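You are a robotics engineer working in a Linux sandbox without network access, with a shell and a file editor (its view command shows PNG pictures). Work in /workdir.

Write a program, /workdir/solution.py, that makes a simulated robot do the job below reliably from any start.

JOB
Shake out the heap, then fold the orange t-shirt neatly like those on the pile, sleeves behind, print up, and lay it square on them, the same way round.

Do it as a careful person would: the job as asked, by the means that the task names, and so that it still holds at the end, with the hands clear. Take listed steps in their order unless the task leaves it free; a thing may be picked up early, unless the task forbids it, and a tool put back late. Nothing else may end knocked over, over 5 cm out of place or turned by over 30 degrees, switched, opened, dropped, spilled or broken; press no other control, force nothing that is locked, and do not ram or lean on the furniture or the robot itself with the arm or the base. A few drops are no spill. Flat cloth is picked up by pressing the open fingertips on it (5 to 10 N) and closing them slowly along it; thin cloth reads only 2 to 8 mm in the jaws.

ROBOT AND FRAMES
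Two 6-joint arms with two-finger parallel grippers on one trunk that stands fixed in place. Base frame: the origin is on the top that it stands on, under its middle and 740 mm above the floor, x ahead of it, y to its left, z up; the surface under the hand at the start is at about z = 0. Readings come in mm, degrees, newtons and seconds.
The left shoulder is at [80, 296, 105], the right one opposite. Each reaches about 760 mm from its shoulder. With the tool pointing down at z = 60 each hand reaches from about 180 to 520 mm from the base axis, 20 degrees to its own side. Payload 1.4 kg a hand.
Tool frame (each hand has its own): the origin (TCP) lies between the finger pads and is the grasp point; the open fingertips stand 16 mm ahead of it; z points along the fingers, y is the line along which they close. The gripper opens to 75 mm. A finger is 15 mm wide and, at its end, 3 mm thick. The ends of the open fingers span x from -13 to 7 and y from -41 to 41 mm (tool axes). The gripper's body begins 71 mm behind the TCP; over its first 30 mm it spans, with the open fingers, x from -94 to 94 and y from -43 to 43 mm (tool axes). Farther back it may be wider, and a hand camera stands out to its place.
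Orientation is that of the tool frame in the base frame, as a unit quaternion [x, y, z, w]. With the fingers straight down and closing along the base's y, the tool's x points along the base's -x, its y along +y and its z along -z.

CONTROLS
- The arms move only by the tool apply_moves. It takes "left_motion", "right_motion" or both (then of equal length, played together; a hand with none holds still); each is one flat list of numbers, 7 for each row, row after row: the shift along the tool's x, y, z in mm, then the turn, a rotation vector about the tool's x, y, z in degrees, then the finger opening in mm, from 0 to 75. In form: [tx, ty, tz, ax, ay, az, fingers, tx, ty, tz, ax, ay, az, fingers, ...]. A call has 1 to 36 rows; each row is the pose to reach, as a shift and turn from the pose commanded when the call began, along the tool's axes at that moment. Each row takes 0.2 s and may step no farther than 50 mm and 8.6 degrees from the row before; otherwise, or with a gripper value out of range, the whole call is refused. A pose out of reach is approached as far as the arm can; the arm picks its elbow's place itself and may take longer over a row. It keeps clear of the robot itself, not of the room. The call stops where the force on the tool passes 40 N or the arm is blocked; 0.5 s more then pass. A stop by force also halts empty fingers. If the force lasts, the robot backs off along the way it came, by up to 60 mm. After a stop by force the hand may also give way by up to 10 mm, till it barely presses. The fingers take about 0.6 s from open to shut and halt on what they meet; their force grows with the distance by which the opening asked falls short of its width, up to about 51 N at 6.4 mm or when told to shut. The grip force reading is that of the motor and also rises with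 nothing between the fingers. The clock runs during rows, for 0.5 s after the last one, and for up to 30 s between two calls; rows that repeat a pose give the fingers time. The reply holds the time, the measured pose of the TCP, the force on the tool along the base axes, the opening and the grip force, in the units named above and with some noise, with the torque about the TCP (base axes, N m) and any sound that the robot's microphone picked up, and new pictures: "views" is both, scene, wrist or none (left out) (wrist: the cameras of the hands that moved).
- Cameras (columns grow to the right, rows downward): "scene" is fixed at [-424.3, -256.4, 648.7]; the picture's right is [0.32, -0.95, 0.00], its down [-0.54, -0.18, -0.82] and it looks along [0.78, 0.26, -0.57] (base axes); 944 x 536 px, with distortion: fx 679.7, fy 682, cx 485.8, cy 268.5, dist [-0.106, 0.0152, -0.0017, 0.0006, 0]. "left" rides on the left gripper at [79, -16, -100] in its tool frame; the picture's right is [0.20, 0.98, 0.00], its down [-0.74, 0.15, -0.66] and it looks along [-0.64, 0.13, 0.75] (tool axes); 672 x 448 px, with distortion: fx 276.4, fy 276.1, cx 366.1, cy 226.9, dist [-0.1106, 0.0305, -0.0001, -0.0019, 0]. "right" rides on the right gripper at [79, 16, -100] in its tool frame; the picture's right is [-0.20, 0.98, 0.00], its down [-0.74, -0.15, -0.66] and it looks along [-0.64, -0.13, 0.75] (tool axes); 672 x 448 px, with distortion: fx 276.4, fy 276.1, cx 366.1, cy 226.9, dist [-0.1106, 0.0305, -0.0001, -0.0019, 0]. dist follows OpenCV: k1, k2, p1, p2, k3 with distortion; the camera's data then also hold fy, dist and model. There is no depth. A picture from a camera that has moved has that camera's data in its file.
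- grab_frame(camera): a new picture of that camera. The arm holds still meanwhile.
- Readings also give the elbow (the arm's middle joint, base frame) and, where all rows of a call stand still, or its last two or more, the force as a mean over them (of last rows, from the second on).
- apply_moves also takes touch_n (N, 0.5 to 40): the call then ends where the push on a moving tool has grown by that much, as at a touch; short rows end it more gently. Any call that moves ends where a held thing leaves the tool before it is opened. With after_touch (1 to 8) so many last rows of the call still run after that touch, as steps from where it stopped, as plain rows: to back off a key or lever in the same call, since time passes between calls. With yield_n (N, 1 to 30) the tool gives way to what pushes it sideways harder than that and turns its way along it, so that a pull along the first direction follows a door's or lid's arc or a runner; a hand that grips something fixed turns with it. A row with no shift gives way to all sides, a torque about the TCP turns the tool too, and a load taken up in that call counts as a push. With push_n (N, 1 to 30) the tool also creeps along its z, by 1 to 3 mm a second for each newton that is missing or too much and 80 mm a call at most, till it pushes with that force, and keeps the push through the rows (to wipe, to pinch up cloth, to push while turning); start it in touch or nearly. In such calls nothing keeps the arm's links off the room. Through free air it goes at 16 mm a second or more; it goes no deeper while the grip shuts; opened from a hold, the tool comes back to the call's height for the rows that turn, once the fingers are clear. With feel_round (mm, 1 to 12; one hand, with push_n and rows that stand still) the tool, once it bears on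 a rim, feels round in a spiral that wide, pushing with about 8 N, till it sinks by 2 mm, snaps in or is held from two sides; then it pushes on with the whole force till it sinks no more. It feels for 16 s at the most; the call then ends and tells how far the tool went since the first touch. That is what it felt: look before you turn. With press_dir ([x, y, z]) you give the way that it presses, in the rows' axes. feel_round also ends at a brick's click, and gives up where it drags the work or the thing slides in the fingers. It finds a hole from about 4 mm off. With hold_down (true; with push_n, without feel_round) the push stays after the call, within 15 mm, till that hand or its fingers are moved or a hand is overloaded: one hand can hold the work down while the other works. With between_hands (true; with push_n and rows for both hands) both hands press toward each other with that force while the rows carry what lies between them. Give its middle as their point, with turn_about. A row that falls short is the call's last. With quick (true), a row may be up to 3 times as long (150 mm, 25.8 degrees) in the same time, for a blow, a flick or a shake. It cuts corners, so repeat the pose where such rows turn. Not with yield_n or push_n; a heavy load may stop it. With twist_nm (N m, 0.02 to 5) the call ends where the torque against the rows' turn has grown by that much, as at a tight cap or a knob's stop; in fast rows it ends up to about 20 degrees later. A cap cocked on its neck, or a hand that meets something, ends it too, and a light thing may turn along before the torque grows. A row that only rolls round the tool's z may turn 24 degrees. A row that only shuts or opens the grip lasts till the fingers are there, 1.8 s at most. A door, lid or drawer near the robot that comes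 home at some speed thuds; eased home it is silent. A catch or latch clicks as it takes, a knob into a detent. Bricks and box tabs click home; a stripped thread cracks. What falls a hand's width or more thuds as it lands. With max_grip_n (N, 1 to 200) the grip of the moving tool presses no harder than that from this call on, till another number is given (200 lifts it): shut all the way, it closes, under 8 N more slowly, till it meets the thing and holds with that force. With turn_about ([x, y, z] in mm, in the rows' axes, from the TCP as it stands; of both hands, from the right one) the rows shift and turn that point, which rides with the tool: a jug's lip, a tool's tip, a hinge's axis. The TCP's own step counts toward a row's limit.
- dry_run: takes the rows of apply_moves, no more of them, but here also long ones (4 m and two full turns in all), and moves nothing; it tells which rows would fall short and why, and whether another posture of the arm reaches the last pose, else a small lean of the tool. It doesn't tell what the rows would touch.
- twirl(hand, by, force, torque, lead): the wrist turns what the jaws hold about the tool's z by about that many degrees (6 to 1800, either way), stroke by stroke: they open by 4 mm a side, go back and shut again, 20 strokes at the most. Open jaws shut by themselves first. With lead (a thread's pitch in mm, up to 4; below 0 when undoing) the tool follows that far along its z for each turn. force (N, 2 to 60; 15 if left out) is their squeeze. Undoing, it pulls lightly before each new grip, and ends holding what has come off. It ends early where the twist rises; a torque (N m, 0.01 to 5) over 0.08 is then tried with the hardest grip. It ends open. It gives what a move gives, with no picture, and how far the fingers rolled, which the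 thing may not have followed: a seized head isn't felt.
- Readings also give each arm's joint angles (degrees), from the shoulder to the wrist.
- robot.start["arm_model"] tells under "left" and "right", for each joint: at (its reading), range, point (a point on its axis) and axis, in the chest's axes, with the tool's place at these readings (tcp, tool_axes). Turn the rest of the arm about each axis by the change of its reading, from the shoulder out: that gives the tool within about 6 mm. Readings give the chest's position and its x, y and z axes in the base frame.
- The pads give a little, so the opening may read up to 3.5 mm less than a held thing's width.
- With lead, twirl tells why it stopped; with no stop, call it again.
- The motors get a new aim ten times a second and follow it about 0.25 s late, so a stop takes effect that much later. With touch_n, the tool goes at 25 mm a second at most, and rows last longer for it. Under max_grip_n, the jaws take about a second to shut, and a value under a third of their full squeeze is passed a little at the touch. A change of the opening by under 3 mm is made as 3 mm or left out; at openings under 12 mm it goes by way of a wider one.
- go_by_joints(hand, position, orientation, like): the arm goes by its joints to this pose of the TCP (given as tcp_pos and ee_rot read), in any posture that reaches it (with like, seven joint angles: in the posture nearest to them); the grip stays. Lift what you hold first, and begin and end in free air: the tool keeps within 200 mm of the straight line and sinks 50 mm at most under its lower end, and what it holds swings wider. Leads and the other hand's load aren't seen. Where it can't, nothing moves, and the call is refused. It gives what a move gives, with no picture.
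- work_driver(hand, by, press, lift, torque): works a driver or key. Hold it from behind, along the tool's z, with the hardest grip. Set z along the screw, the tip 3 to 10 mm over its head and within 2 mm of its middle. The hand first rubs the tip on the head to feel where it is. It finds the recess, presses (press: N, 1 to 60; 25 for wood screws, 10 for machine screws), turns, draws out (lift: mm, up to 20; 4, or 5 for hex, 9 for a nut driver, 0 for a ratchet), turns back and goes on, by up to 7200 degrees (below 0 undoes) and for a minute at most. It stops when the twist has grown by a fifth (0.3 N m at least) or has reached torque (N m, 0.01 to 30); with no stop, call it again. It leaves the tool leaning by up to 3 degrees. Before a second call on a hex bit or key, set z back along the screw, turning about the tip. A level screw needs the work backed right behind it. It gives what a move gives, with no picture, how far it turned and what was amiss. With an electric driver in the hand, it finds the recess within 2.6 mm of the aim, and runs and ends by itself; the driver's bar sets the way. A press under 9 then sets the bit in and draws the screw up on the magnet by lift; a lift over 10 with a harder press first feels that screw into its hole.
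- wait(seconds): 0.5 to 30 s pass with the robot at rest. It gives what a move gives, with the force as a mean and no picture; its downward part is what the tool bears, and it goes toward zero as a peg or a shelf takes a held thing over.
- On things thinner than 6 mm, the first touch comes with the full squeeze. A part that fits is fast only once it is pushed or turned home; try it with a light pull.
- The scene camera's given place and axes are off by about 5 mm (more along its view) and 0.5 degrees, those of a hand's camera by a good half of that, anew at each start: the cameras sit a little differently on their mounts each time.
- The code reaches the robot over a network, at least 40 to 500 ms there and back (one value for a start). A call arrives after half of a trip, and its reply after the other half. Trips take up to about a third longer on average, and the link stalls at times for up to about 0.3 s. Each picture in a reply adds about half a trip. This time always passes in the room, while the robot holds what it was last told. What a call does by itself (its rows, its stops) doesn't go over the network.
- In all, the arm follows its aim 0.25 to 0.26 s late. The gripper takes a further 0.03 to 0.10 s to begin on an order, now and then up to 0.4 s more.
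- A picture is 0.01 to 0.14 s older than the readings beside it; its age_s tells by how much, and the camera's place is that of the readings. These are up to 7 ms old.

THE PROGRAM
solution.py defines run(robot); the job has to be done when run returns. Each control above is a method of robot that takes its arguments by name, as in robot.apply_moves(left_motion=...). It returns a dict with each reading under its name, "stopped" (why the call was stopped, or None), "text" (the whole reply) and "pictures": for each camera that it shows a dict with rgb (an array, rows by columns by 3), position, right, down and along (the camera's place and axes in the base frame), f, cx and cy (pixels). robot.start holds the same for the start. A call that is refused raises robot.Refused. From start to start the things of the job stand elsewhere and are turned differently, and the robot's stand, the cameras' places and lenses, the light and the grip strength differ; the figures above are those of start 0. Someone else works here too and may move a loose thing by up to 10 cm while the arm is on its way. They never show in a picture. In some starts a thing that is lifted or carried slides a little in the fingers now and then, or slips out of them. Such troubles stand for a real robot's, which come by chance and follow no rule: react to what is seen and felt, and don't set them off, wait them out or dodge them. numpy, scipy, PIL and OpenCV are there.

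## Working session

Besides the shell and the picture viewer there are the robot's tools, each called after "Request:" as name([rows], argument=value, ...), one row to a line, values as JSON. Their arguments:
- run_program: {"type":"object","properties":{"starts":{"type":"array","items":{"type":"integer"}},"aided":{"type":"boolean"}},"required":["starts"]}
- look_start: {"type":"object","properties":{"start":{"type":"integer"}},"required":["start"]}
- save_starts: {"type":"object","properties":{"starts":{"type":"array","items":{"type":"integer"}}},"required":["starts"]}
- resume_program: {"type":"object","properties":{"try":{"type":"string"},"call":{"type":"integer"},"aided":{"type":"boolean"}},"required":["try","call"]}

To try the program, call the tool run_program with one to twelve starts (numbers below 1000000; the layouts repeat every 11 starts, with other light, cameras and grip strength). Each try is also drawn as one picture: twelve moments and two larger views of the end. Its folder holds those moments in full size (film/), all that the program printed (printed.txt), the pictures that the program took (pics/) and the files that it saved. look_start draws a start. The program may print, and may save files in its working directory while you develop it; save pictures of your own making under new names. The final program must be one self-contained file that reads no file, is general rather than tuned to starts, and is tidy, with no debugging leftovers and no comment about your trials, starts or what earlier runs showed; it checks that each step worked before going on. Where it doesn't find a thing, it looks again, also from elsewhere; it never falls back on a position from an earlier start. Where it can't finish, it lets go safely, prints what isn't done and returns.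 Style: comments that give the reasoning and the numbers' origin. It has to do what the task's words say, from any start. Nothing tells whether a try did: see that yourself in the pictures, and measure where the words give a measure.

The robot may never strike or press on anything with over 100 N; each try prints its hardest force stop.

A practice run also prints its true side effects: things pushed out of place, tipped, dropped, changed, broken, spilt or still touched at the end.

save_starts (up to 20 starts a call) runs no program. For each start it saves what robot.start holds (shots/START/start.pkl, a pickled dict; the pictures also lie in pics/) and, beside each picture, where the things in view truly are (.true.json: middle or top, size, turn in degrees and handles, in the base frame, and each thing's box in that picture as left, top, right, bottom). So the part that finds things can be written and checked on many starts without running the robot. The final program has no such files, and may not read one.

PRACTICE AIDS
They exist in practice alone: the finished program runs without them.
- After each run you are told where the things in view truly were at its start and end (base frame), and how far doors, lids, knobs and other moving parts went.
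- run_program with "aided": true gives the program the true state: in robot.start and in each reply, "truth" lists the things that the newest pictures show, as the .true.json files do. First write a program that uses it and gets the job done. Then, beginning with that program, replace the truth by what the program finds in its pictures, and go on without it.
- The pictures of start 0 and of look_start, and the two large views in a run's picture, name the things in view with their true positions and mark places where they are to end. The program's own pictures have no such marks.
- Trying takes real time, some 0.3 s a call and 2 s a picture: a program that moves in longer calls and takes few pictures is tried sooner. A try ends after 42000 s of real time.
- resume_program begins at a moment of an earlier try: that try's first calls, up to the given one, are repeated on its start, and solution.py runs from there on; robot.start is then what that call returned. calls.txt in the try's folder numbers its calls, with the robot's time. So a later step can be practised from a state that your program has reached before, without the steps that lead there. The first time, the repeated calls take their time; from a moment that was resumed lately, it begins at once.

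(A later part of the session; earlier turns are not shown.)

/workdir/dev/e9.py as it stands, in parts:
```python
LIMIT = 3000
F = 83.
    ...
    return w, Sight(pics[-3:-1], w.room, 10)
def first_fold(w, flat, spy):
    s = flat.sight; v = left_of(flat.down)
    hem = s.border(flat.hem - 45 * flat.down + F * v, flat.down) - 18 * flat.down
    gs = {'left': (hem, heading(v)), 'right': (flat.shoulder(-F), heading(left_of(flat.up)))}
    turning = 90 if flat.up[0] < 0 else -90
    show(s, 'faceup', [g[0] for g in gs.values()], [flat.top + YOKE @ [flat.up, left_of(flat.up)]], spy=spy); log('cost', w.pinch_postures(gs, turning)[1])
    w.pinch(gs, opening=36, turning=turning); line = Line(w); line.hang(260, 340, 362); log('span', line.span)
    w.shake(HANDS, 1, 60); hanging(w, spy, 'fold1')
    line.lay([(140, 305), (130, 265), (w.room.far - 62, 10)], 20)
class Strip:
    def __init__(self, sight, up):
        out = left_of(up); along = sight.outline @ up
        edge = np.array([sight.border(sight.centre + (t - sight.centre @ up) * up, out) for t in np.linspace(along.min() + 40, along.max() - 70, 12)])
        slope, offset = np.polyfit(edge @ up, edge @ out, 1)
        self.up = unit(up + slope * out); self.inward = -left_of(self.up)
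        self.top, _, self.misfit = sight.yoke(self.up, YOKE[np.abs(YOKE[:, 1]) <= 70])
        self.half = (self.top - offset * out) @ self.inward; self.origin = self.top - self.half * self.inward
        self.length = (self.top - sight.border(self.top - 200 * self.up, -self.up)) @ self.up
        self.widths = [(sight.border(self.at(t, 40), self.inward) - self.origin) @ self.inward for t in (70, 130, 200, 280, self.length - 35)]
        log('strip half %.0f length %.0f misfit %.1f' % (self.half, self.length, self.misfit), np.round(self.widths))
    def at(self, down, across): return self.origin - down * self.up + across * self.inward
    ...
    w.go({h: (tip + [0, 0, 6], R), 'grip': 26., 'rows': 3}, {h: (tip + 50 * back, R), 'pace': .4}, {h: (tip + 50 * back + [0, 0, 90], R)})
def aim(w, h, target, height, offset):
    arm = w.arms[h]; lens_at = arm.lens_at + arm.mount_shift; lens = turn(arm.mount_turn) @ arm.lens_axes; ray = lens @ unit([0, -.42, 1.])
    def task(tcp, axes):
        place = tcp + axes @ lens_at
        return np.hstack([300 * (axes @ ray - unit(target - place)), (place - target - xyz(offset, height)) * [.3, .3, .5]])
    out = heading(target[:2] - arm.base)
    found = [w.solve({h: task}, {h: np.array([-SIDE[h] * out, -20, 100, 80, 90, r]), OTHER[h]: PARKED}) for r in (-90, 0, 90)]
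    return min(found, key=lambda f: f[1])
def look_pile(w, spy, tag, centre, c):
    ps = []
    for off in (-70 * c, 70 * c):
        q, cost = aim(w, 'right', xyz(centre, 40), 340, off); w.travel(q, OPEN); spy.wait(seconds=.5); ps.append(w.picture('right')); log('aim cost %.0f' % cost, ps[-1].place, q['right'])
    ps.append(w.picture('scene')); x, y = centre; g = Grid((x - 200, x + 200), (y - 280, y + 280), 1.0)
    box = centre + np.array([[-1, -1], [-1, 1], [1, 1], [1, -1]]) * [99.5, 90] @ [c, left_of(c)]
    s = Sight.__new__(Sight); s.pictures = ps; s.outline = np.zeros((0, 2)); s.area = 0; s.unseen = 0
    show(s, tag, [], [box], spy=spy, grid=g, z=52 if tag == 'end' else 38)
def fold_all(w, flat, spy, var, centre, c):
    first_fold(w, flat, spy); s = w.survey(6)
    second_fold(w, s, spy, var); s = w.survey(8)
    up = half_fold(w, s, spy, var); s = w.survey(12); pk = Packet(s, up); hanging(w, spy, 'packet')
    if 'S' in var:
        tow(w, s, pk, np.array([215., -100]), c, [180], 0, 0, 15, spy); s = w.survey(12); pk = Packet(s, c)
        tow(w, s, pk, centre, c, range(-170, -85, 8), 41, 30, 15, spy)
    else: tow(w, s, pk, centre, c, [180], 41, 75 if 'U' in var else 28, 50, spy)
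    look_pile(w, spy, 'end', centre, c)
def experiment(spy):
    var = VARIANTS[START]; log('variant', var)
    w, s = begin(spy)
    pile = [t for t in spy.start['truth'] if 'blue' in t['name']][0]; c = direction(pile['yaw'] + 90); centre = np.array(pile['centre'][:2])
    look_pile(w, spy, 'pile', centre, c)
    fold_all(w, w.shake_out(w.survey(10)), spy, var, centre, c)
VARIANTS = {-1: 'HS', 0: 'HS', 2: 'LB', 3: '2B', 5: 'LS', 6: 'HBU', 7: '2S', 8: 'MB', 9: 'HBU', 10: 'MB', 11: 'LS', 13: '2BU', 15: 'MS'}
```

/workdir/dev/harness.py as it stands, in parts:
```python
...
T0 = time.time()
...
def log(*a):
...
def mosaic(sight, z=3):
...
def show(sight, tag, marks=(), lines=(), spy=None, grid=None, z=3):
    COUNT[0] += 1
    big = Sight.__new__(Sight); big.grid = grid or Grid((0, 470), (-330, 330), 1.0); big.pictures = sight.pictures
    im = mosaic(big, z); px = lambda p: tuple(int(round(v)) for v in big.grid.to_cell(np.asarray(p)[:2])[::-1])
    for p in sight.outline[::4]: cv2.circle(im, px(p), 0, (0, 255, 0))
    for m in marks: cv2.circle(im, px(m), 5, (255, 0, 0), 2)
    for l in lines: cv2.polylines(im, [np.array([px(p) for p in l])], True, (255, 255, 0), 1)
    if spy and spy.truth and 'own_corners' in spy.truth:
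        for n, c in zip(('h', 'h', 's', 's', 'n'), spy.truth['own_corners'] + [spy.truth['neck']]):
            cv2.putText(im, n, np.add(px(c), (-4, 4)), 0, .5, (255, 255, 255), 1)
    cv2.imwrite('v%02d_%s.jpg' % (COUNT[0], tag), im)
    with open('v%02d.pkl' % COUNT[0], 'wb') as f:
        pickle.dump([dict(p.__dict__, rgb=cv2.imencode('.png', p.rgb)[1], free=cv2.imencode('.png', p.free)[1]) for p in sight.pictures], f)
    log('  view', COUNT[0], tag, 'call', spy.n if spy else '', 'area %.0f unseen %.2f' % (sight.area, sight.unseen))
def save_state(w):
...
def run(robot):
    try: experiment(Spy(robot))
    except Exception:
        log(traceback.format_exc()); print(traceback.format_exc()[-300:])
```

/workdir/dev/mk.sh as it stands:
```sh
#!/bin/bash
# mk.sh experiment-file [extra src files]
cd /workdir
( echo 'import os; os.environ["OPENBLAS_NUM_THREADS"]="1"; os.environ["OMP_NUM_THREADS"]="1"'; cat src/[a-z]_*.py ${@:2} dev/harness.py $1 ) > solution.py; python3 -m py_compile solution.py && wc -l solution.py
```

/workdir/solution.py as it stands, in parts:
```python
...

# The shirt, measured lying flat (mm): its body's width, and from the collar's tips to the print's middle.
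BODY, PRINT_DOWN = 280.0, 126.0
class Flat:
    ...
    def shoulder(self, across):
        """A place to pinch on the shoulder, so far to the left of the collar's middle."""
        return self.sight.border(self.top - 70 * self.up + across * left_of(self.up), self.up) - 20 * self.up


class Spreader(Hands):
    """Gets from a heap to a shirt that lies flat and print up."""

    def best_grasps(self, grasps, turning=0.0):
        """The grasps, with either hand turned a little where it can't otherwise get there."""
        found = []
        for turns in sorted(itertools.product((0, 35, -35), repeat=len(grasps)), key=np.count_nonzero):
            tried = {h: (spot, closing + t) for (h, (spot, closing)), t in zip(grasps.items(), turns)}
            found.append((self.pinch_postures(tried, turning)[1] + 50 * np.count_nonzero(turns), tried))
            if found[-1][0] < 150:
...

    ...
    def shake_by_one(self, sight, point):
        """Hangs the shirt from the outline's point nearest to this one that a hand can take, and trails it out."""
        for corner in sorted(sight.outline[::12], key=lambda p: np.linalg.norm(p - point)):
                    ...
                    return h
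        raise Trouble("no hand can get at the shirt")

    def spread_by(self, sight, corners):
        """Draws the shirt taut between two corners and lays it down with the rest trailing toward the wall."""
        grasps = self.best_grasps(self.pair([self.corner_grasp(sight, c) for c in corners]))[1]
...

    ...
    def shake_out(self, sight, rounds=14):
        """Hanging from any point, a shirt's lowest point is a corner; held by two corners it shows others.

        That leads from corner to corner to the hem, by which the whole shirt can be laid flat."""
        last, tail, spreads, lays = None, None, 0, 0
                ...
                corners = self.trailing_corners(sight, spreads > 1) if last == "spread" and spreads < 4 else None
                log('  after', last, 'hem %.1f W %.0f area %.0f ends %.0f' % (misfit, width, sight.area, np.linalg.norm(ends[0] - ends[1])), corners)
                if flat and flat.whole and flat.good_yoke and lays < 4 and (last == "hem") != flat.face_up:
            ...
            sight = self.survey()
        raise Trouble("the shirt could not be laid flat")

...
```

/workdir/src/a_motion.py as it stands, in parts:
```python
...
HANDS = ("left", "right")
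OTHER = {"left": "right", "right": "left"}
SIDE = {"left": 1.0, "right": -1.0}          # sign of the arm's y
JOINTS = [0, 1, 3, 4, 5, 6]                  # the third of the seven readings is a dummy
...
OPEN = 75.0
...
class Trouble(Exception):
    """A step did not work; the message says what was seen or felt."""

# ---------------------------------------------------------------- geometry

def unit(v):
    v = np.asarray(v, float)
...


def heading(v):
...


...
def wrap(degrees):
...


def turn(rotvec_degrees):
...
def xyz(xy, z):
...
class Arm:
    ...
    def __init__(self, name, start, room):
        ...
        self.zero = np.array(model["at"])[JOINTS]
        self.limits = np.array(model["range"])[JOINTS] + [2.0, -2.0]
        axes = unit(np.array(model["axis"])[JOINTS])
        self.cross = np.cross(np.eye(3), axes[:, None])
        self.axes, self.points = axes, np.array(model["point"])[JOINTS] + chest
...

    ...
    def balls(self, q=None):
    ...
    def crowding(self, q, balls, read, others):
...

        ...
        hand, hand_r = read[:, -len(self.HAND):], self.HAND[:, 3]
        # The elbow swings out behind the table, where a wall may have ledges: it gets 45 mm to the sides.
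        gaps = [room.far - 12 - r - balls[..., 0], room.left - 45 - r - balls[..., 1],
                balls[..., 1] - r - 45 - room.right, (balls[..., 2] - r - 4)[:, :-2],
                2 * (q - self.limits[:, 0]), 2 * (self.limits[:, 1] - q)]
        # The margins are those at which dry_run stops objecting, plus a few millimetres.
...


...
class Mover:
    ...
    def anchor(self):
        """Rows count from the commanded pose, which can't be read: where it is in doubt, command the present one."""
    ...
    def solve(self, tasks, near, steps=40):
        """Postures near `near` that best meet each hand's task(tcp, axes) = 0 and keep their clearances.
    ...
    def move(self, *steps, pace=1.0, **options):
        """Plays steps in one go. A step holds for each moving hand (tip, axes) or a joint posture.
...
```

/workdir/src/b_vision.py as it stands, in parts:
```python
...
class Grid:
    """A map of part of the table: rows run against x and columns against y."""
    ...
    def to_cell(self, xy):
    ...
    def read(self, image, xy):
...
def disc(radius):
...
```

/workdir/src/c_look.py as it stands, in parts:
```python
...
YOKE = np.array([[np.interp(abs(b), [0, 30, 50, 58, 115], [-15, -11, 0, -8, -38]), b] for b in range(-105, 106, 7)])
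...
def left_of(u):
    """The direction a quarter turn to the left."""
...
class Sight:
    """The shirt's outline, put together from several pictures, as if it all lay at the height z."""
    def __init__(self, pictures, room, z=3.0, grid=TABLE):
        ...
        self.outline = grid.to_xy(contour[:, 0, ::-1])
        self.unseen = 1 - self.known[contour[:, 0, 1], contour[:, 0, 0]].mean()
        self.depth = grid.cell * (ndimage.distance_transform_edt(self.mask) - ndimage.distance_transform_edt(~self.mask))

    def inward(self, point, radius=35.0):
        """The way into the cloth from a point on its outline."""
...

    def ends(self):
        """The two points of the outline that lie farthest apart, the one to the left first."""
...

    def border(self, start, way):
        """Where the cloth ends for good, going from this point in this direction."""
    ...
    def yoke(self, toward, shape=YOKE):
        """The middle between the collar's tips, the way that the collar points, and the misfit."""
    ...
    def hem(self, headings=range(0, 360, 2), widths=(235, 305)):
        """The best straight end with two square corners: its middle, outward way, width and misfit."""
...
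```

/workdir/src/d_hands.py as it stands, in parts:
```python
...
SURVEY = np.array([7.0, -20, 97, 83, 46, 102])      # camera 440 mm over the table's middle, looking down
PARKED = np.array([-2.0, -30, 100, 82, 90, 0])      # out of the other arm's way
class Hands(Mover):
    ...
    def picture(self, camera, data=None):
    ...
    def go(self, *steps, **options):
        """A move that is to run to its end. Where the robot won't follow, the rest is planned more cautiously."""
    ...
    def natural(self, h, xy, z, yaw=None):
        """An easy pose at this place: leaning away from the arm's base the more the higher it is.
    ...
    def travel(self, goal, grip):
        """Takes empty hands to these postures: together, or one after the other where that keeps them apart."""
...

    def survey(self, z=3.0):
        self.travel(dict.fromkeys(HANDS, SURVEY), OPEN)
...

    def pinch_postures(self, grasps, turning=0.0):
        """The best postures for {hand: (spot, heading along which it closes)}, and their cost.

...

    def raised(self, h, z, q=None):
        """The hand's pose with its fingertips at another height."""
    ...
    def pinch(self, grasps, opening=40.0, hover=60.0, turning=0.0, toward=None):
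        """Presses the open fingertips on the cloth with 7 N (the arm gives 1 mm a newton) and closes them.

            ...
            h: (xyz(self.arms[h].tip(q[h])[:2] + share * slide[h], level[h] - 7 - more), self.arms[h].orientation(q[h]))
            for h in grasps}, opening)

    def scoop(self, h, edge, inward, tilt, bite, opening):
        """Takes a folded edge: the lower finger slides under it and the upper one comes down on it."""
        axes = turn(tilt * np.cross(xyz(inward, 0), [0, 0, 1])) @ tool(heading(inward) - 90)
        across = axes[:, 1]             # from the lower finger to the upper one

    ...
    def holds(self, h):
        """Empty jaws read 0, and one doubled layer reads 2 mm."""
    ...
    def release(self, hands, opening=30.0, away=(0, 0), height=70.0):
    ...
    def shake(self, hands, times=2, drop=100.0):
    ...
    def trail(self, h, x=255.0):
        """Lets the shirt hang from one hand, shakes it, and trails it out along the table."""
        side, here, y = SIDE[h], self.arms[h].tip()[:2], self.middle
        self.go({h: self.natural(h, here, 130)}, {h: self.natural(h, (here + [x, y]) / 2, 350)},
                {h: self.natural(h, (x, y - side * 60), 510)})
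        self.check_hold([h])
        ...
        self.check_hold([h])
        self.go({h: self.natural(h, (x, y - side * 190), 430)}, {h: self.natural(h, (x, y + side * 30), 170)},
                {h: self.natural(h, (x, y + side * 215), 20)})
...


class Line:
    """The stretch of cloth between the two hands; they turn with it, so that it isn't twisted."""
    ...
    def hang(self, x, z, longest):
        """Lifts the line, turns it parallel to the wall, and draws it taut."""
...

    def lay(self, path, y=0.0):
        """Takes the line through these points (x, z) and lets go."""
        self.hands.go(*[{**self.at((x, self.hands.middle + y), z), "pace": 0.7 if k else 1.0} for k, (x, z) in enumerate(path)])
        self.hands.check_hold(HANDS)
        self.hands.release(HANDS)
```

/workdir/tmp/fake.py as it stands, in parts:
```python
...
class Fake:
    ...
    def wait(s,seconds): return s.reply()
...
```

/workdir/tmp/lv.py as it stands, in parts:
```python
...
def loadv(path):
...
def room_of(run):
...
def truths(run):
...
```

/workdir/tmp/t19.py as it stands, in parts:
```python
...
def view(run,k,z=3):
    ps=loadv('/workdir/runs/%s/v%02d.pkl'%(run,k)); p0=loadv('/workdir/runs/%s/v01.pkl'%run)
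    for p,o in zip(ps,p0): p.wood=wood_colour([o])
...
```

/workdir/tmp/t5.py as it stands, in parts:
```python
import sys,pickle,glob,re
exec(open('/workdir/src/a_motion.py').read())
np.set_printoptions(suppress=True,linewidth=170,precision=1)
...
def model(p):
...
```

View /workdir/tmp/m.jpg

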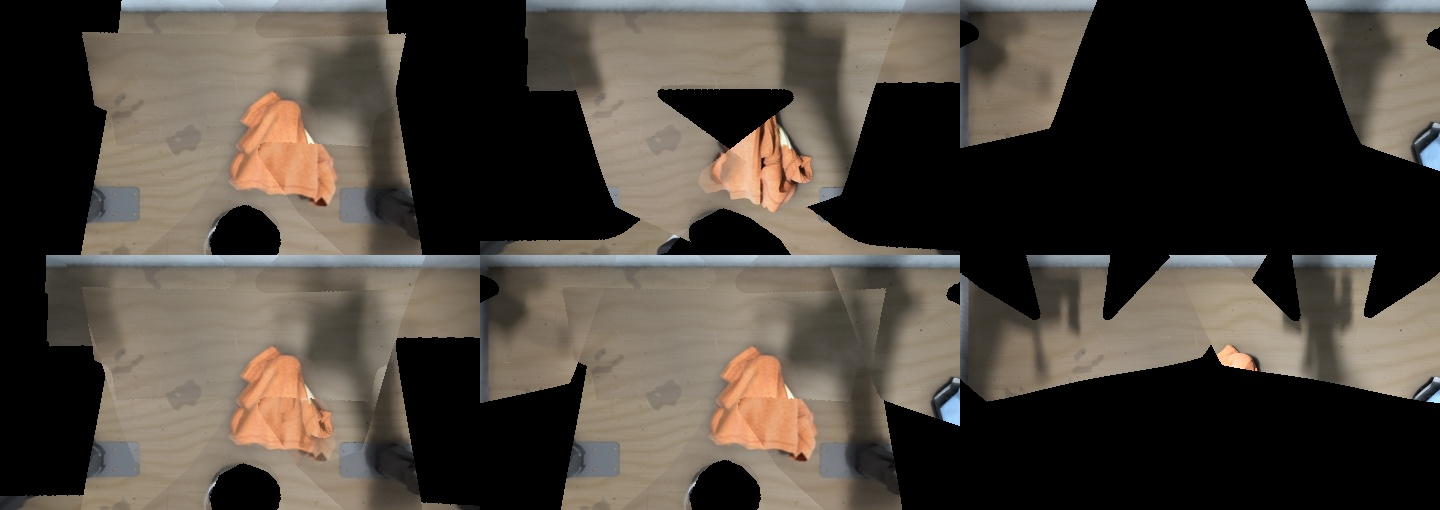

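View /workdir/tmp/m2.jpg

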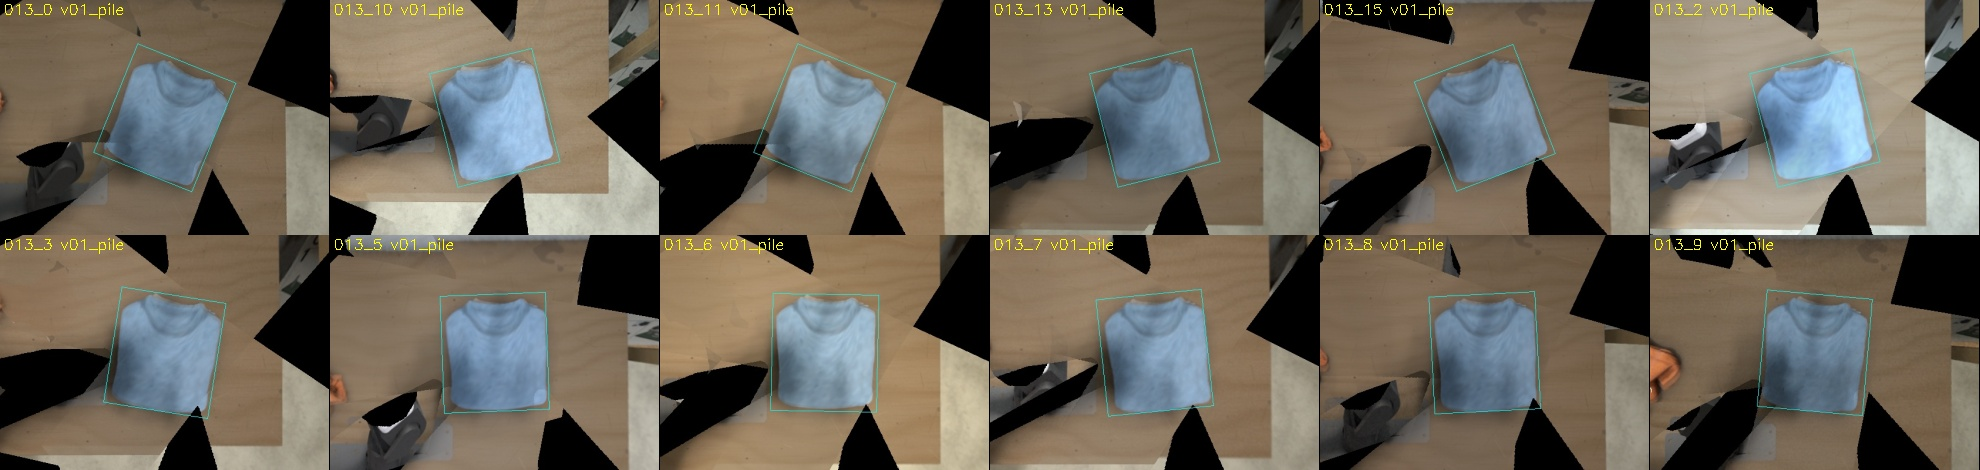

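```bash
cd /workdir; python3 - <<'E'
s=open('src/a_motion.py').read()
s=s.replace('''        self.limits = np.array(model["range"])[JOINTS] + [2.0, -2.0]
''','''        self.limits = np.array(model["range"])[JOINTS] + [2.0, -2.0]
        self.limits[2, 0] = 25.0            # the arm is straight at 12 degrees, and rows can't be followed near there
''')
s=s.replace('''        # The elbow swings out behind the table, where a wall may have ledges: it gets 45 mm to the sides.
        gaps = [room.far - 12 - r - balls[..., 0], room.left - 45 - r - balls[..., 1],
                balls[..., 1] - r - 45 - room.right, (balls[..., 2] - r - 4)[:, :-2],
''','''        # The elbow swings out behind the table, where the walls have door frames and ledges: more room there.
        aside = r + 45 + 0.6 * np.maximum(-80 - balls[..., 0], 0)
        gaps = [room.far - 12 - r - balls[..., 0], room.left - aside - balls[..., 1],
                balls[..., 1] - aside - room.right, (balls[..., 2] - r - 4)[:, :-2],
''')
s=s.replace('''

# ---------------------------------------------------------------- geometry''','''

class Missed(Trouble):
    """A pinch took no cloth, and everything lies as it did."""


# ---------------------------------------------------------------- geometry''')
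open('src/a_motion.py','w').write(s)

s=open('src/c_look.py').read()
s=s.replace('''        self.unseen = 1 - self.known[contour[:, 0, 1], contour[:, 0, 0]].mean()
''','''        self.unseen = self.outline[~self.known[contour[:, 0, 1], contour[:, 0, 0]]]
''')
s=s.replace('''    def ends(self):''','''    def corner(self, merit):
        """The point of the outline with the best merit (mm); a square corner gets 25 mm more than an edge."""
        patch = disc(30 / self.grid.cell).astype(np.float32)
        fill = self.grid.read(cv2.filter2D(self.mask.astype(np.float32), -1, patch / patch.sum()), self.outline)
        return self.outline[(merit - 100 * fill).argmax()]

    def ends(self):''')
open('src/c_look.py','w').write(s)

s=open('src/d_hands.py').read()
a=s.index('    def survey('); b=s.index('    def pinch_postures')
s=s[:a]+'''    def look_at(self, h, target, height=340.0, offset=(0, 0)):
        """A picture of the target from about so high over it, and so far to the side."""
        arm = self.arms[h]
        lens_at = arm.lens_at + arm.mount_shift
        ray = turn(arm.mount_turn) @ arm.lens_axes @ unit([0, -0.42, 1.0])      # clear of the hand's own fingers

        def task(tcp, axes):
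            place = tcp + axes @ lens_at
            return np.hstack([300 * (axes @ ray - unit(target - place)), (place - target - xyz(offset, height)) * [0.3, 0.3, 0.5]])

        outward = heading(target[:2] - arm.base)
        found = [self.solve({h: task}, {h: np.array([-SIDE[h] * outward, -20, 100, 80, 90, roll]), OTHER[h]: PARKED})
                 for roll in (-90, 0, 90)]
        self.travel(min(found, key=lambda f: f[1])[0], OPEN)
        self.robot.wait(seconds=0.5)
        return self.picture(h)

    def survey(self, z=3.0):
        """The shirt as both hands see it from above, with further looks at what is hidden from there."""
        self.travel(dict.fromkeys(HANDS, SURVEY), OPEN)
        self.robot.wait(seconds=0.5)
        pictures = [self.picture(h) for h in HANDS]
        for _ in range(2):
            sight = Sight(pictures, self.room, z)
            hidden = sight.unseen[sight.unseen[:, 0] > 90]          # nearer than that, no hand can pinch anyway
            if len(hidden) < 8:
                break
            spot = hidden[np.linalg.norm(hidden - sight.centre, axis=1).argmin()]
            pictures.append(self.look_at("left" if spot[1] > 0 else "right", xyz(spot, 0)))
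        self.anchor()
        return Sight(pictures, self.room, z)

'''+s[b:]
s=s.replace('''            for h in grasps}, opening)

    def scoop''','''            for h in grasps}, opening)
        if not all(self.holds(h) for h in grasps):
            self.release(list(grasps))
            raise Missed("a pinch took no cloth")

    def scoop''')
s=s.replace('''        side, here, y = SIDE[h], self.arms[h].tip()[:2], self.middle
        self.go({h: self.natural(h, here, 130)}, {h: self.natural(h, (here + [x, y]) / 2, 350)},
                {h: self.natural(h, (x, y - side * 60), 510)})''','''        side, (*here, z), y = SIDE[h], self.arms[h].tip(), self.middle
        self.go({h: self.natural(h, here, max(z, 130))}, {h: self.natural(h, np.add(here, [x, y]) / 2, max(z, 350))},
                {h: self.natural(h, (x, y), 510)})''')
s=s.replace("(x, y - side * 190), 430)","(x, y - side * 170), 410)")
s=s.replace('''    def lay(self, path, y=0.0):
        """Takes the line through these points (x, z) and lets go."""
        self.hands.go(*[{**self.at((x, self.hands.middle + y), z), "pace": 0.7 if k else 1.0} for k, (x, z) in enumerate(path)])
''','''    def lay(self, path, y=0.0):
        """Takes the line through these points (x, z), with a pause for the swing at the first, and lets go."""
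        steps = [{**self.at((x, self.hands.middle + y), z), "pace": 0.7} for x, z in path]
        self.hands.go(steps[0], {**steps[0], "rows": 2}, *steps[1:])
''')
open('src/d_hands.py','w').write(s)
E
cat > src/e_spread.py <<'E'


# ---------------------------------------------------------------- shaking out

# The shirt, measured lying flat (mm): its body's width, and from the collar's tips to the print's middle.
BODY, PRINT_DOWN = 280.0, 126.0


class Flat:
    """What is seen of the hem, and of the yoke at the other end if the shirt lies open."""

    def __init__(self, sight):
        self.sight = sight
        self.hem, self.down, self.width, self.hem_misfit = sight.hem(widths=(250, 305))
        self.open = self.face_up = self.ready = False
        if self.hem_misfit > 5.5 or sight.area < 72000:
            return
        self.top, self.up, yoke_misfit = sight.yoke(-self.down)
        emblem, area = sight.emblem()
        # The whole print covers 4000 mm2; a pleat may hide half of it.
        print_off = np.linalg.norm(self.top - PRINT_DOWN * self.up - emblem) if area > 1200 else np.inf
        self.face_up = print_off < 50
        # A flat yoke or hem fits to 2 or 3 mm, a crumpled one to 5 or more.
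        self.open = self.hem_misfit < 4.6 and yoke_misfit < 4.0 and (self.face_up or area <= 1200)
        self.ready = self.open and yoke_misfit < 3.0 and print_off < 22 and (self.top - self.hem) @ self.up > 360
        log('  flat: yoke %.1f print %.0f off %.0f length %.0f' % (yoke_misfit, area, print_off, (self.top - self.hem) @ self.up))

    def at_shoulder(self, across):
        """A place to pinch on the shoulder, so far to the left of the collar's middle."""
        start = self.top - 90 * self.up + across * left_of(self.up)
        return self.sight.border(start, self.up) - 20 * self.up

    def at_hem(self, across):
        """A place to pinch on the hem, so far to the same side; measured from the nearer side edge."""
        aside = np.sign(across) * (self.width - BODY) / 2 + across
        return self.sight.border(self.hem - 45 * self.down - aside * left_of(self.down), self.down) - 18 * self.down


class Spreader(Hands):
    """Gets from a heap to a shirt that lies flat and print up."""

    bite = 17.0         # how far from the outline a corner is pinched

    def best_grasps(self, grasps, turning=0.0):
        """The grasps, with either hand turned a little where it can't otherwise get there."""
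        found = []
        for turns in sorted(itertools.product((0, 35, -35), repeat=len(grasps)), key=np.count_nonzero):
            tried = {h: (spot, closing + t) for (h, (spot, closing)), t in zip(grasps.items(), turns)}
            found.append((self.pinch_postures(tried, turning)[1] + 50 * np.count_nonzero(turns), tried))
            if found[-1][0] < 150:
                break
        return min(found, key=lambda f: f[0])

    def within_reach(self, spot):
        """The nearest place that is clear of the mast and of the wall."""
        return np.array([np.clip(spot[0], 100, self.room.far - 42), spot[1]])

    def corner_grasp(self, sight, corner):
        way = sight.inward(corner)
        return self.within_reach(corner + self.bite * way), heading(way) + 90

    def pair(self, grasps):
        return dict(zip(HANDS, sorted(grasps, key=lambda g: -g[0][1])))

    def shake_by_one(self, sight, point):
        """Hangs the shirt from the outline's point nearest to this one that a hand can take, and trails it out."""
        for corner in [point] + sorted(sight.outline[::12], key=lambda p: np.linalg.norm(p - point)):
            for h in sorted(HANDS, key=lambda h: -SIDE[h] * (corner[1] - self.middle)):
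                cost, grasp = self.best_grasps({h: self.corner_grasp(sight, corner)})
                if cost < 200 and sight.grid.read(sight.depth, grasp[h][0][None]) > 4:
                    show(sight, 'trail', [grasp[h][0]], spy=self.robot)
                    self.pinch(grasp, hover=90)
                    self.trail(h)
                    return h
        raise Trouble("no hand can get at the shirt")

    def spread_by(self, sight, corners):
        """Draws the shirt taut between two corners and lays it down with the rest trailing toward the wall."""
        grasps = self.best_grasps(self.pair([self.corner_grasp(sight, c) for c in corners]))[1]
        show(sight, 'spread', [g[0] for g in grasps.values()], spy=self.robot)
        self.pinch(grasps)
        line = Line(self)
        line.hang(290, 370, 445)
        log('span', line.span)
        x, far = np.interp(line.span, [260, 440], [135, 185]), self.room.far - 50       # a long line has to clear the arms' feet
        line.lay([(far, 370), (far, 300), (x + 10, 90), (x, 14)])

    def lay_lengthwise(self, sight, grasps):
        """Hangs the shirt by one end and lays it away from the robot.

        It is longer than the table is deep, so a pleat below the print takes up the rest."""
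        grasps = self.best_grasps(self.pair(grasps))[1]
        show(sight, 'hem', [g[0] for g in grasps.values()], spy=self.robot)
        self.pinch(grasps, opening=36)
        line, length = Line(self), 365.0
        line.hang(280, length + 35, BODY + 5)
        log('span', line.span)
        self.shake(HANDS, 1)
        near, far = 122.0, self.room.far - 62
        back = (length - 5 - (far - near)) / 2          # the pleat is three layers thick
        turn_at = near + 0.6 * length
        line.lay([(near, length), (near + 60, length - 60), (turn_at, 0.4 * length),
                  (turn_at - back, 0.4 * length - back), (far, 10)])

    def lay_crosswise(self, flat, across):
        """Hangs the shirt by a line along it, and lays it away from the robot with its collar to the right.

        A line to the left of its middle (seen from above, the collar ahead) keeps the same face up; one
        to the right turns it over. What lies beyond the line hangs down double, so it gets folded."""
        closing, turning = heading(flat.up) + 90, wrap(-90 - heading(flat.up))
        grasps = {"left": (self.within_reach(flat.at_hem(across)), closing),
                  "right": (self.within_reach(flat.at_shoulder(across)), closing)}
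        cost, grasps = self.best_grasps(grasps, turning)
        show(flat.sight, 'side%d' % across, [g[0] for g in grasps.values()], [flat.top + YOKE @ [flat.up, left_of(flat.up)]], spy=self.robot); log('cost', cost)
        self.pinch(grasps, opening=36, turning=turning)
        line, depth = Line(self), BODY / 2 + abs(across)
        line.hang(260, depth + 110, 362)
        log('span', line.span)
        self.shake(HANDS, 1, 60)
        far = self.room.far - 56
        near = max(far - depth + 5, 160.0)
        line.lay([(near, depth + 75), (near, depth + 5), (far, 10)])

    def trailing_corners(self, sight):
        """The two corners on the wall's side, and whether they look like the ends of a hem.

        Where only one corner trails, or a sleeve does, the shirt's end that is farther from it is the other."""
        x, ends = sight.outline[:, 0], sight.ends()
        start = max(max(ends[0][0], ends[1][0]) + 40 if np.ptp(x) < 300 else 0, x.max() - 130)
        if x.max() < start + 25:
            return None, False
        corners = [sight.corner(sight.outline @ unit([1.2, side]) - 1000 * (x < start)) for side in (1, -1)]
        # A trailing sleeve leaves a notch at the armpit; the hem's end has none.
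        trailing = sight.outline[x > start].astype(np.float32)
        notch = max(cv2.pointPolygonTest(cv2.convexHull(trailing), tuple(map(float, p)), True) for p in trailing)
        log('  notch %.0f gap %.0f' % (notch, np.linalg.norm(corners[0] - corners[1])))
        if notch < 17 and 225 < np.linalg.norm(corners[0] - corners[1]) < 330:
            return corners, True
        tip = max(corners, key=lambda corner: corner[0])
        others = ends if np.ptp(x) < 300 else corners
        return [tip, max(others, key=lambda end: np.linalg.norm(end - tip))], False

    def shake_out(self, sight, rounds=24):
        """Hanging from any point, a shirt's lowest point is a corner; held by two corners it shows others.

        That leads from corner to corner to the hem, by which the whole shirt can be laid flat."""
        done, tail = [], None           # the steps since the shirt last hung from one hand, and the side it trailed to
        for _ in range(rounds):
            flat, ends, last = Flat(sight), sight.ends(), done[-1] if done else None
            length = np.linalg.norm(ends[0] - ends[1])
            corners, hem_like = self.trailing_corners(sight) if last in ("spread", "lengthwise") else (None, False)
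            log('  after', last, 'hem %.1f W %.0f area %.0f ends %.0f' % (flat.hem_misfit, flat.width, sight.area, length), hem_like)
            if flat.ready:
                return flat
            if time.time() - T0 > LIMIT:
                break
            try:
                if flat.open and done.count("crosswise") < 4:
                    self.lay_crosswise(flat, 118 if flat.face_up else -118)
                    done.append("crosswise")
                elif flat.hem_misfit < (3.6 if last in (None, "trail") else 4.6) and sight.area > 50000 and done.count("lengthwise") < 4:
                    self.lay_lengthwise(sight, [(self.within_reach(flat.at_hem(a)), heading(flat.down)) for a in (118, -118)])
                    done.append("lengthwise")
                elif hem_like and done[-2:] != ["lengthwise"] * 2 and done.count("lengthwise") < 4:
                    self.lay_lengthwise(sight, [self.corner_grasp(sight, c) for c in corners])
                    done.append("lengthwise")
                elif corners and done.count("spread") < 5 or last == "trail" and length > (385 if len(done) == 1 else 340):
                    self.spread_by(sight, corners or ends)
                    done.append("spread")
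                else:
                    merit = SIDE[tail] * sight.outline[:, 1] if last == "trail" else np.linalg.norm(sight.outline - sight.centre, axis=1)
                    tail = OTHER[self.shake_by_one(sight, sight.corner(merit))]
                    done = done + ["trail"] if last == "trail" else ["trail"]
                self.bite = Spreader.bite
            except Missed:
                log('MISSED')
                self.bite += 9
                if self.bite > 40:
                    done, self.bite = [], Spreader.bite
            except Trouble as trouble:
                log('TROUBLE', trouble)
                tail = self.put_down()
                done = ["trail"] if tail else []
            sight = self.survey()
        raise Trouble("the shirt could not be laid flat")

    def put_down(self):
        """Lays down whatever the hands still hold. Returns the side to which it trails from one hand, if it does."""
        self.anchor()
        holding = [h for h in HANDS if self.arms[h].grip == 0 and self.holds(h)]
        idle = [h for h in HANDS if h not in holding]
        if idle:
            self.move({**{h: self.raised(h, max(self.arms[h].tip()[2], 80)) for h in idle}, "grip": 30.0})
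        if len(holding) == 1:
            self.move({idle[0]: PARKED, "grip": OPEN})
            try:
                self.trail(holding[0])
                return idle[0]
            except Trouble:
                self.anchor()
        if holding:
            self.move({h: self.natural(h, (240, self.middle + SIDE[h] * 130), 40) for h in holding})
            self.release(holding)
        return None
E
python3 - <<'E'
import re
s=open('/workdir/dev/e9.py').read()
a=s.index('def first_fold'); b=s.index('class Strip')
s=s[:a]+s[b:]
a=s.index('def aim('); b=s.index('def look_pile')
s=s[:a]+s[b:]
s=s.replace("q, cost = aim(w, 'right', xyz(centre, 40), 340, off); w.travel(q, OPEN); spy.wait(seconds=.5); ps.append(w.picture('right')); log('aim cost %.0f' % cost, ps[-1].place, q['right'])","ps.append(w.look_at('right', xyz(centre, 40), 340, off))")
s=s.replace("s.unseen = 0","s.unseen = []")
s=s.replace("first_fold(w, flat, spy); s","w.lay_crosswise(flat, -F); s")
s=s.replace("    look_pile(w, spy, 'pile', centre, c)\n    fold_all(w, w.shake_out(w.survey(10)), spy, var, centre, c)","    fold_all(w, w.shake_out(s), spy, var, centre, c)")
s=s.replace("LIMIT = 3000","LIMIT = 3700")
open('/workdir/dev/e10.py','w').write(s)
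s=open('/workdir/dev/harness.py').read()
s=s.replace("'area %.0f unseen %.2f' % (sight.area, sight.unseen)","'area %.0f unseen %d' % (sight.area, len(sight.unseen))")
s=s.replace("log(traceback.format_exc()); print(traceback.format_exc()[-300:])","log(traceback.format_exc()); print(traceback.format_exc().splitlines()[-1][-120:])")
open('/workdir/dev/harness.py','w').write(s)
E
dev/mk.sh dev/e10.py; cd tmp; cat > t24.py <<'E'
from lv import *
msgs=[]; ns['log']=lambda *a: msgs.append(' '.join(map(str,a)))
ims=[]
for run in sorted(glob.glob('../runs/013_start*')):
    T=truths(run); room=room_of(run)
    for v in sorted(T):
        if v<3 or T[v-1][0][:3] not in ('spr','lay'): continue
        ps=loadv(run+'/v%02d.pkl'%v); s=Sight(ps,room); msgs.clear(); f=Flat(s); c,hl=Spreader.trailing_corners(None,s)
        act='side%s'%('+' if f.face_up else '-') if f.open else 'hem' if f.hem_misfit<4.6 and s.area>50000 else 'hemlike' if hl else 'spread' if c else 'trail'
        pts=[f.at_hem(118 if f.face_up else -118),f.at_shoulder(118 if f.face_up else -118)] if f.open else [f.at_hem(a) for a in (118,-118)] if act=='hem' else c or []
        big=Sight.__new__(Sight); big.grid=Grid((0,470),(-330,330),2.3); big.pictures=ps; im=mosaic(big)
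        for m in pts: cv2.circle(im,tuple(int(x) for x in big.grid.to_cell(m)[::-1]),4,(255,0,0),2)
        cv2.putText(im,'%s v%d %s %.1f'%(run.split('start')[1],v,act,f.hem_misfit),(3,14),0,.5,(0,255,255),1); ims.append(im)
while len(ims)%7: ims.append(0*ims[0])
cv2.imwrite('m.jpg',np.vstack([np.hstack(ims[i:i+7]) for i in range(0,len(ims),7)]))
E
python3 t24.py
```

```text
1296 solution.py
```

View /workdir/tmp/m.jpg

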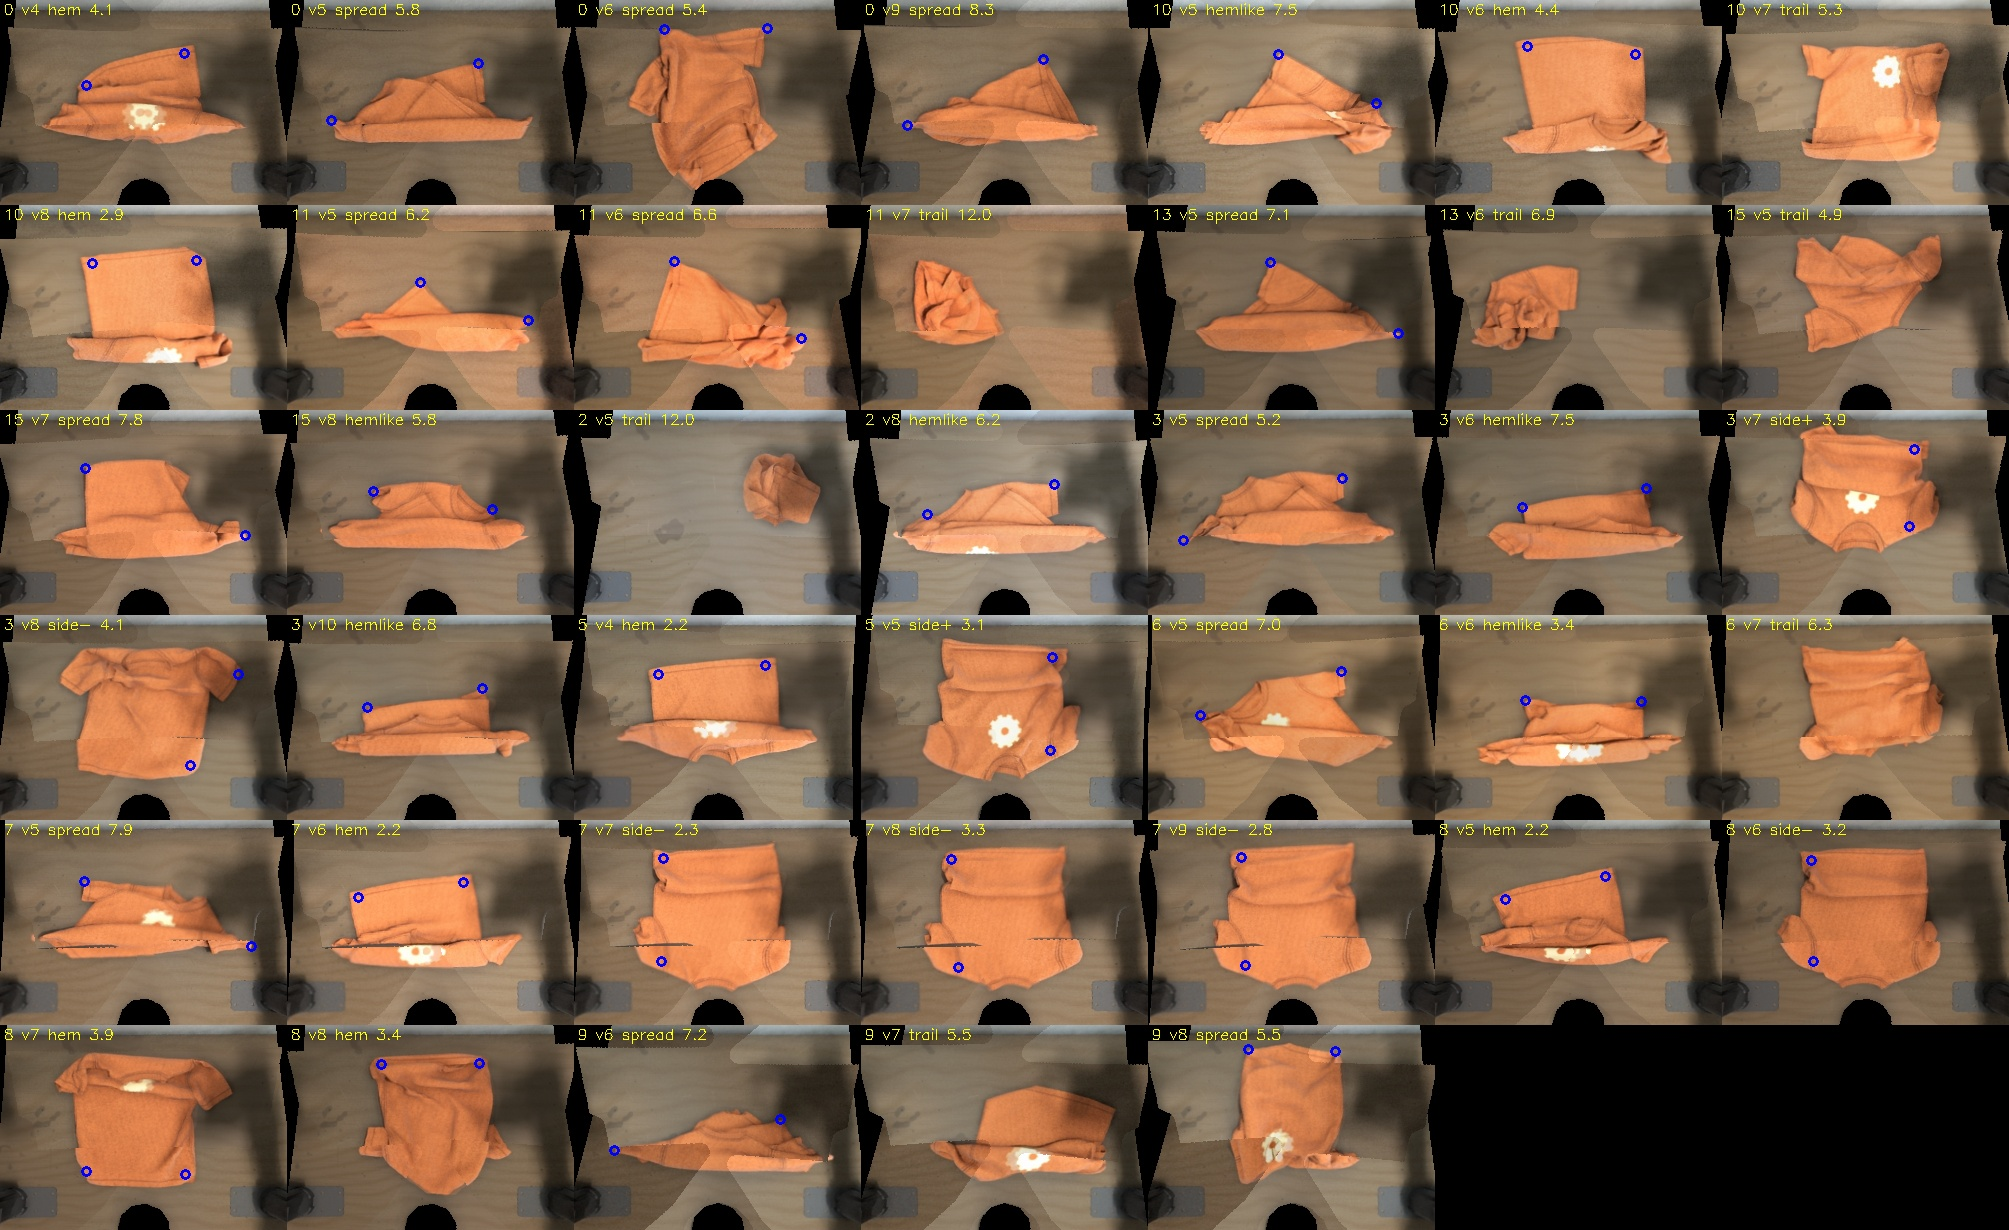

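```bash
cd /workdir; python3 - <<'E'
s=open('src/c_look.py').read()
a=s.index('    def corner(self'); b=s.index('    def ends(self')
s=s[:a]+'''    def fill(self, points):
        """The share of cloth within 30 mm: a half on a straight edge, a quarter at a square corner."""
        patch = disc(30 / self.grid.cell).astype(np.float32)
        return self.grid.read(cv2.filter2D(self.mask.astype(np.float32), -1, patch / patch.sum()), np.asarray(points))

    def corner(self, merit):
        """The point of the outline with the best merit (mm); a square corner gets 25 mm more than an edge."""
        return self.outline[(merit - 100 * self.fill(self.outline)).argmax()]

'''+s[b:]
open('src/c_look.py','w').write(s)
s=open('src/e_spread.py').read()
a=s.index('    def trailing_corners'); b=s.index('    def shake_out')
s=s[:a]+'''    def trailing_corners(self, sight):
        """The two corners on the wall's side, and whether they look like the ends of a hem.

        Where only one corner trails, or a sleeve does, the shirt's end that is farther from it is the other."""
        x, y = sight.outline.T
        start = x.max() - 130
        corners = [sight.corner(sight.outline @ unit([1.2, side]) - 1000 * (x < start)) for side in (1, -1)]
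        gap = np.linalg.norm(corners[0] - corners[1])
        # A trailing sleeve leaves a notch at the armpit; the hem's end has none.
        trailing = sight.outline[x > min(corners[0][0], corners[1][0]) - 25].astype(np.float32)
        notch = max(cv2.pointPolygonTest(cv2.convexHull(trailing), tuple(map(float, p)), True) for p in trailing)
        log('  notch %.0f gap %.0f' % (notch, gap), 100 * sight.fill(corners))
        square = sight.fill(corners).max() < 0.44
        if square and 225 < gap < 330 and notch < 25:
            return corners, True
        if np.ptp(x) > 270 and gap > 150:
            return corners, False
        tip = max(corners, key=lambda corner: corner[0])
        return [tip, max([sight.corner(side * y) for side in (1, -1)], key=lambda end: np.linalg.norm(end - tip))], False

'''+s[b:]
s=s.replace('''if last in ("spread", "lengthwise") else (None, False)''','''if last in ("spread", "lengthwise", "crosswise") else (None, False)''')
open('src/e_spread.py','w').write(s)
E
dev/mk.sh dev/e10.py; cd tmp; sed -i "s/; ims.append(im)/; cv2.putText(im,msgs[-1],(3,196),0,.45,(0,255,255),1); ims.append(im)/; s/        big=Sight/        if act[:4] in ('side','hem'): continue\n        big=Sight/" t24.py; python3 t24.py
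```

```text
1300 solution.py
```

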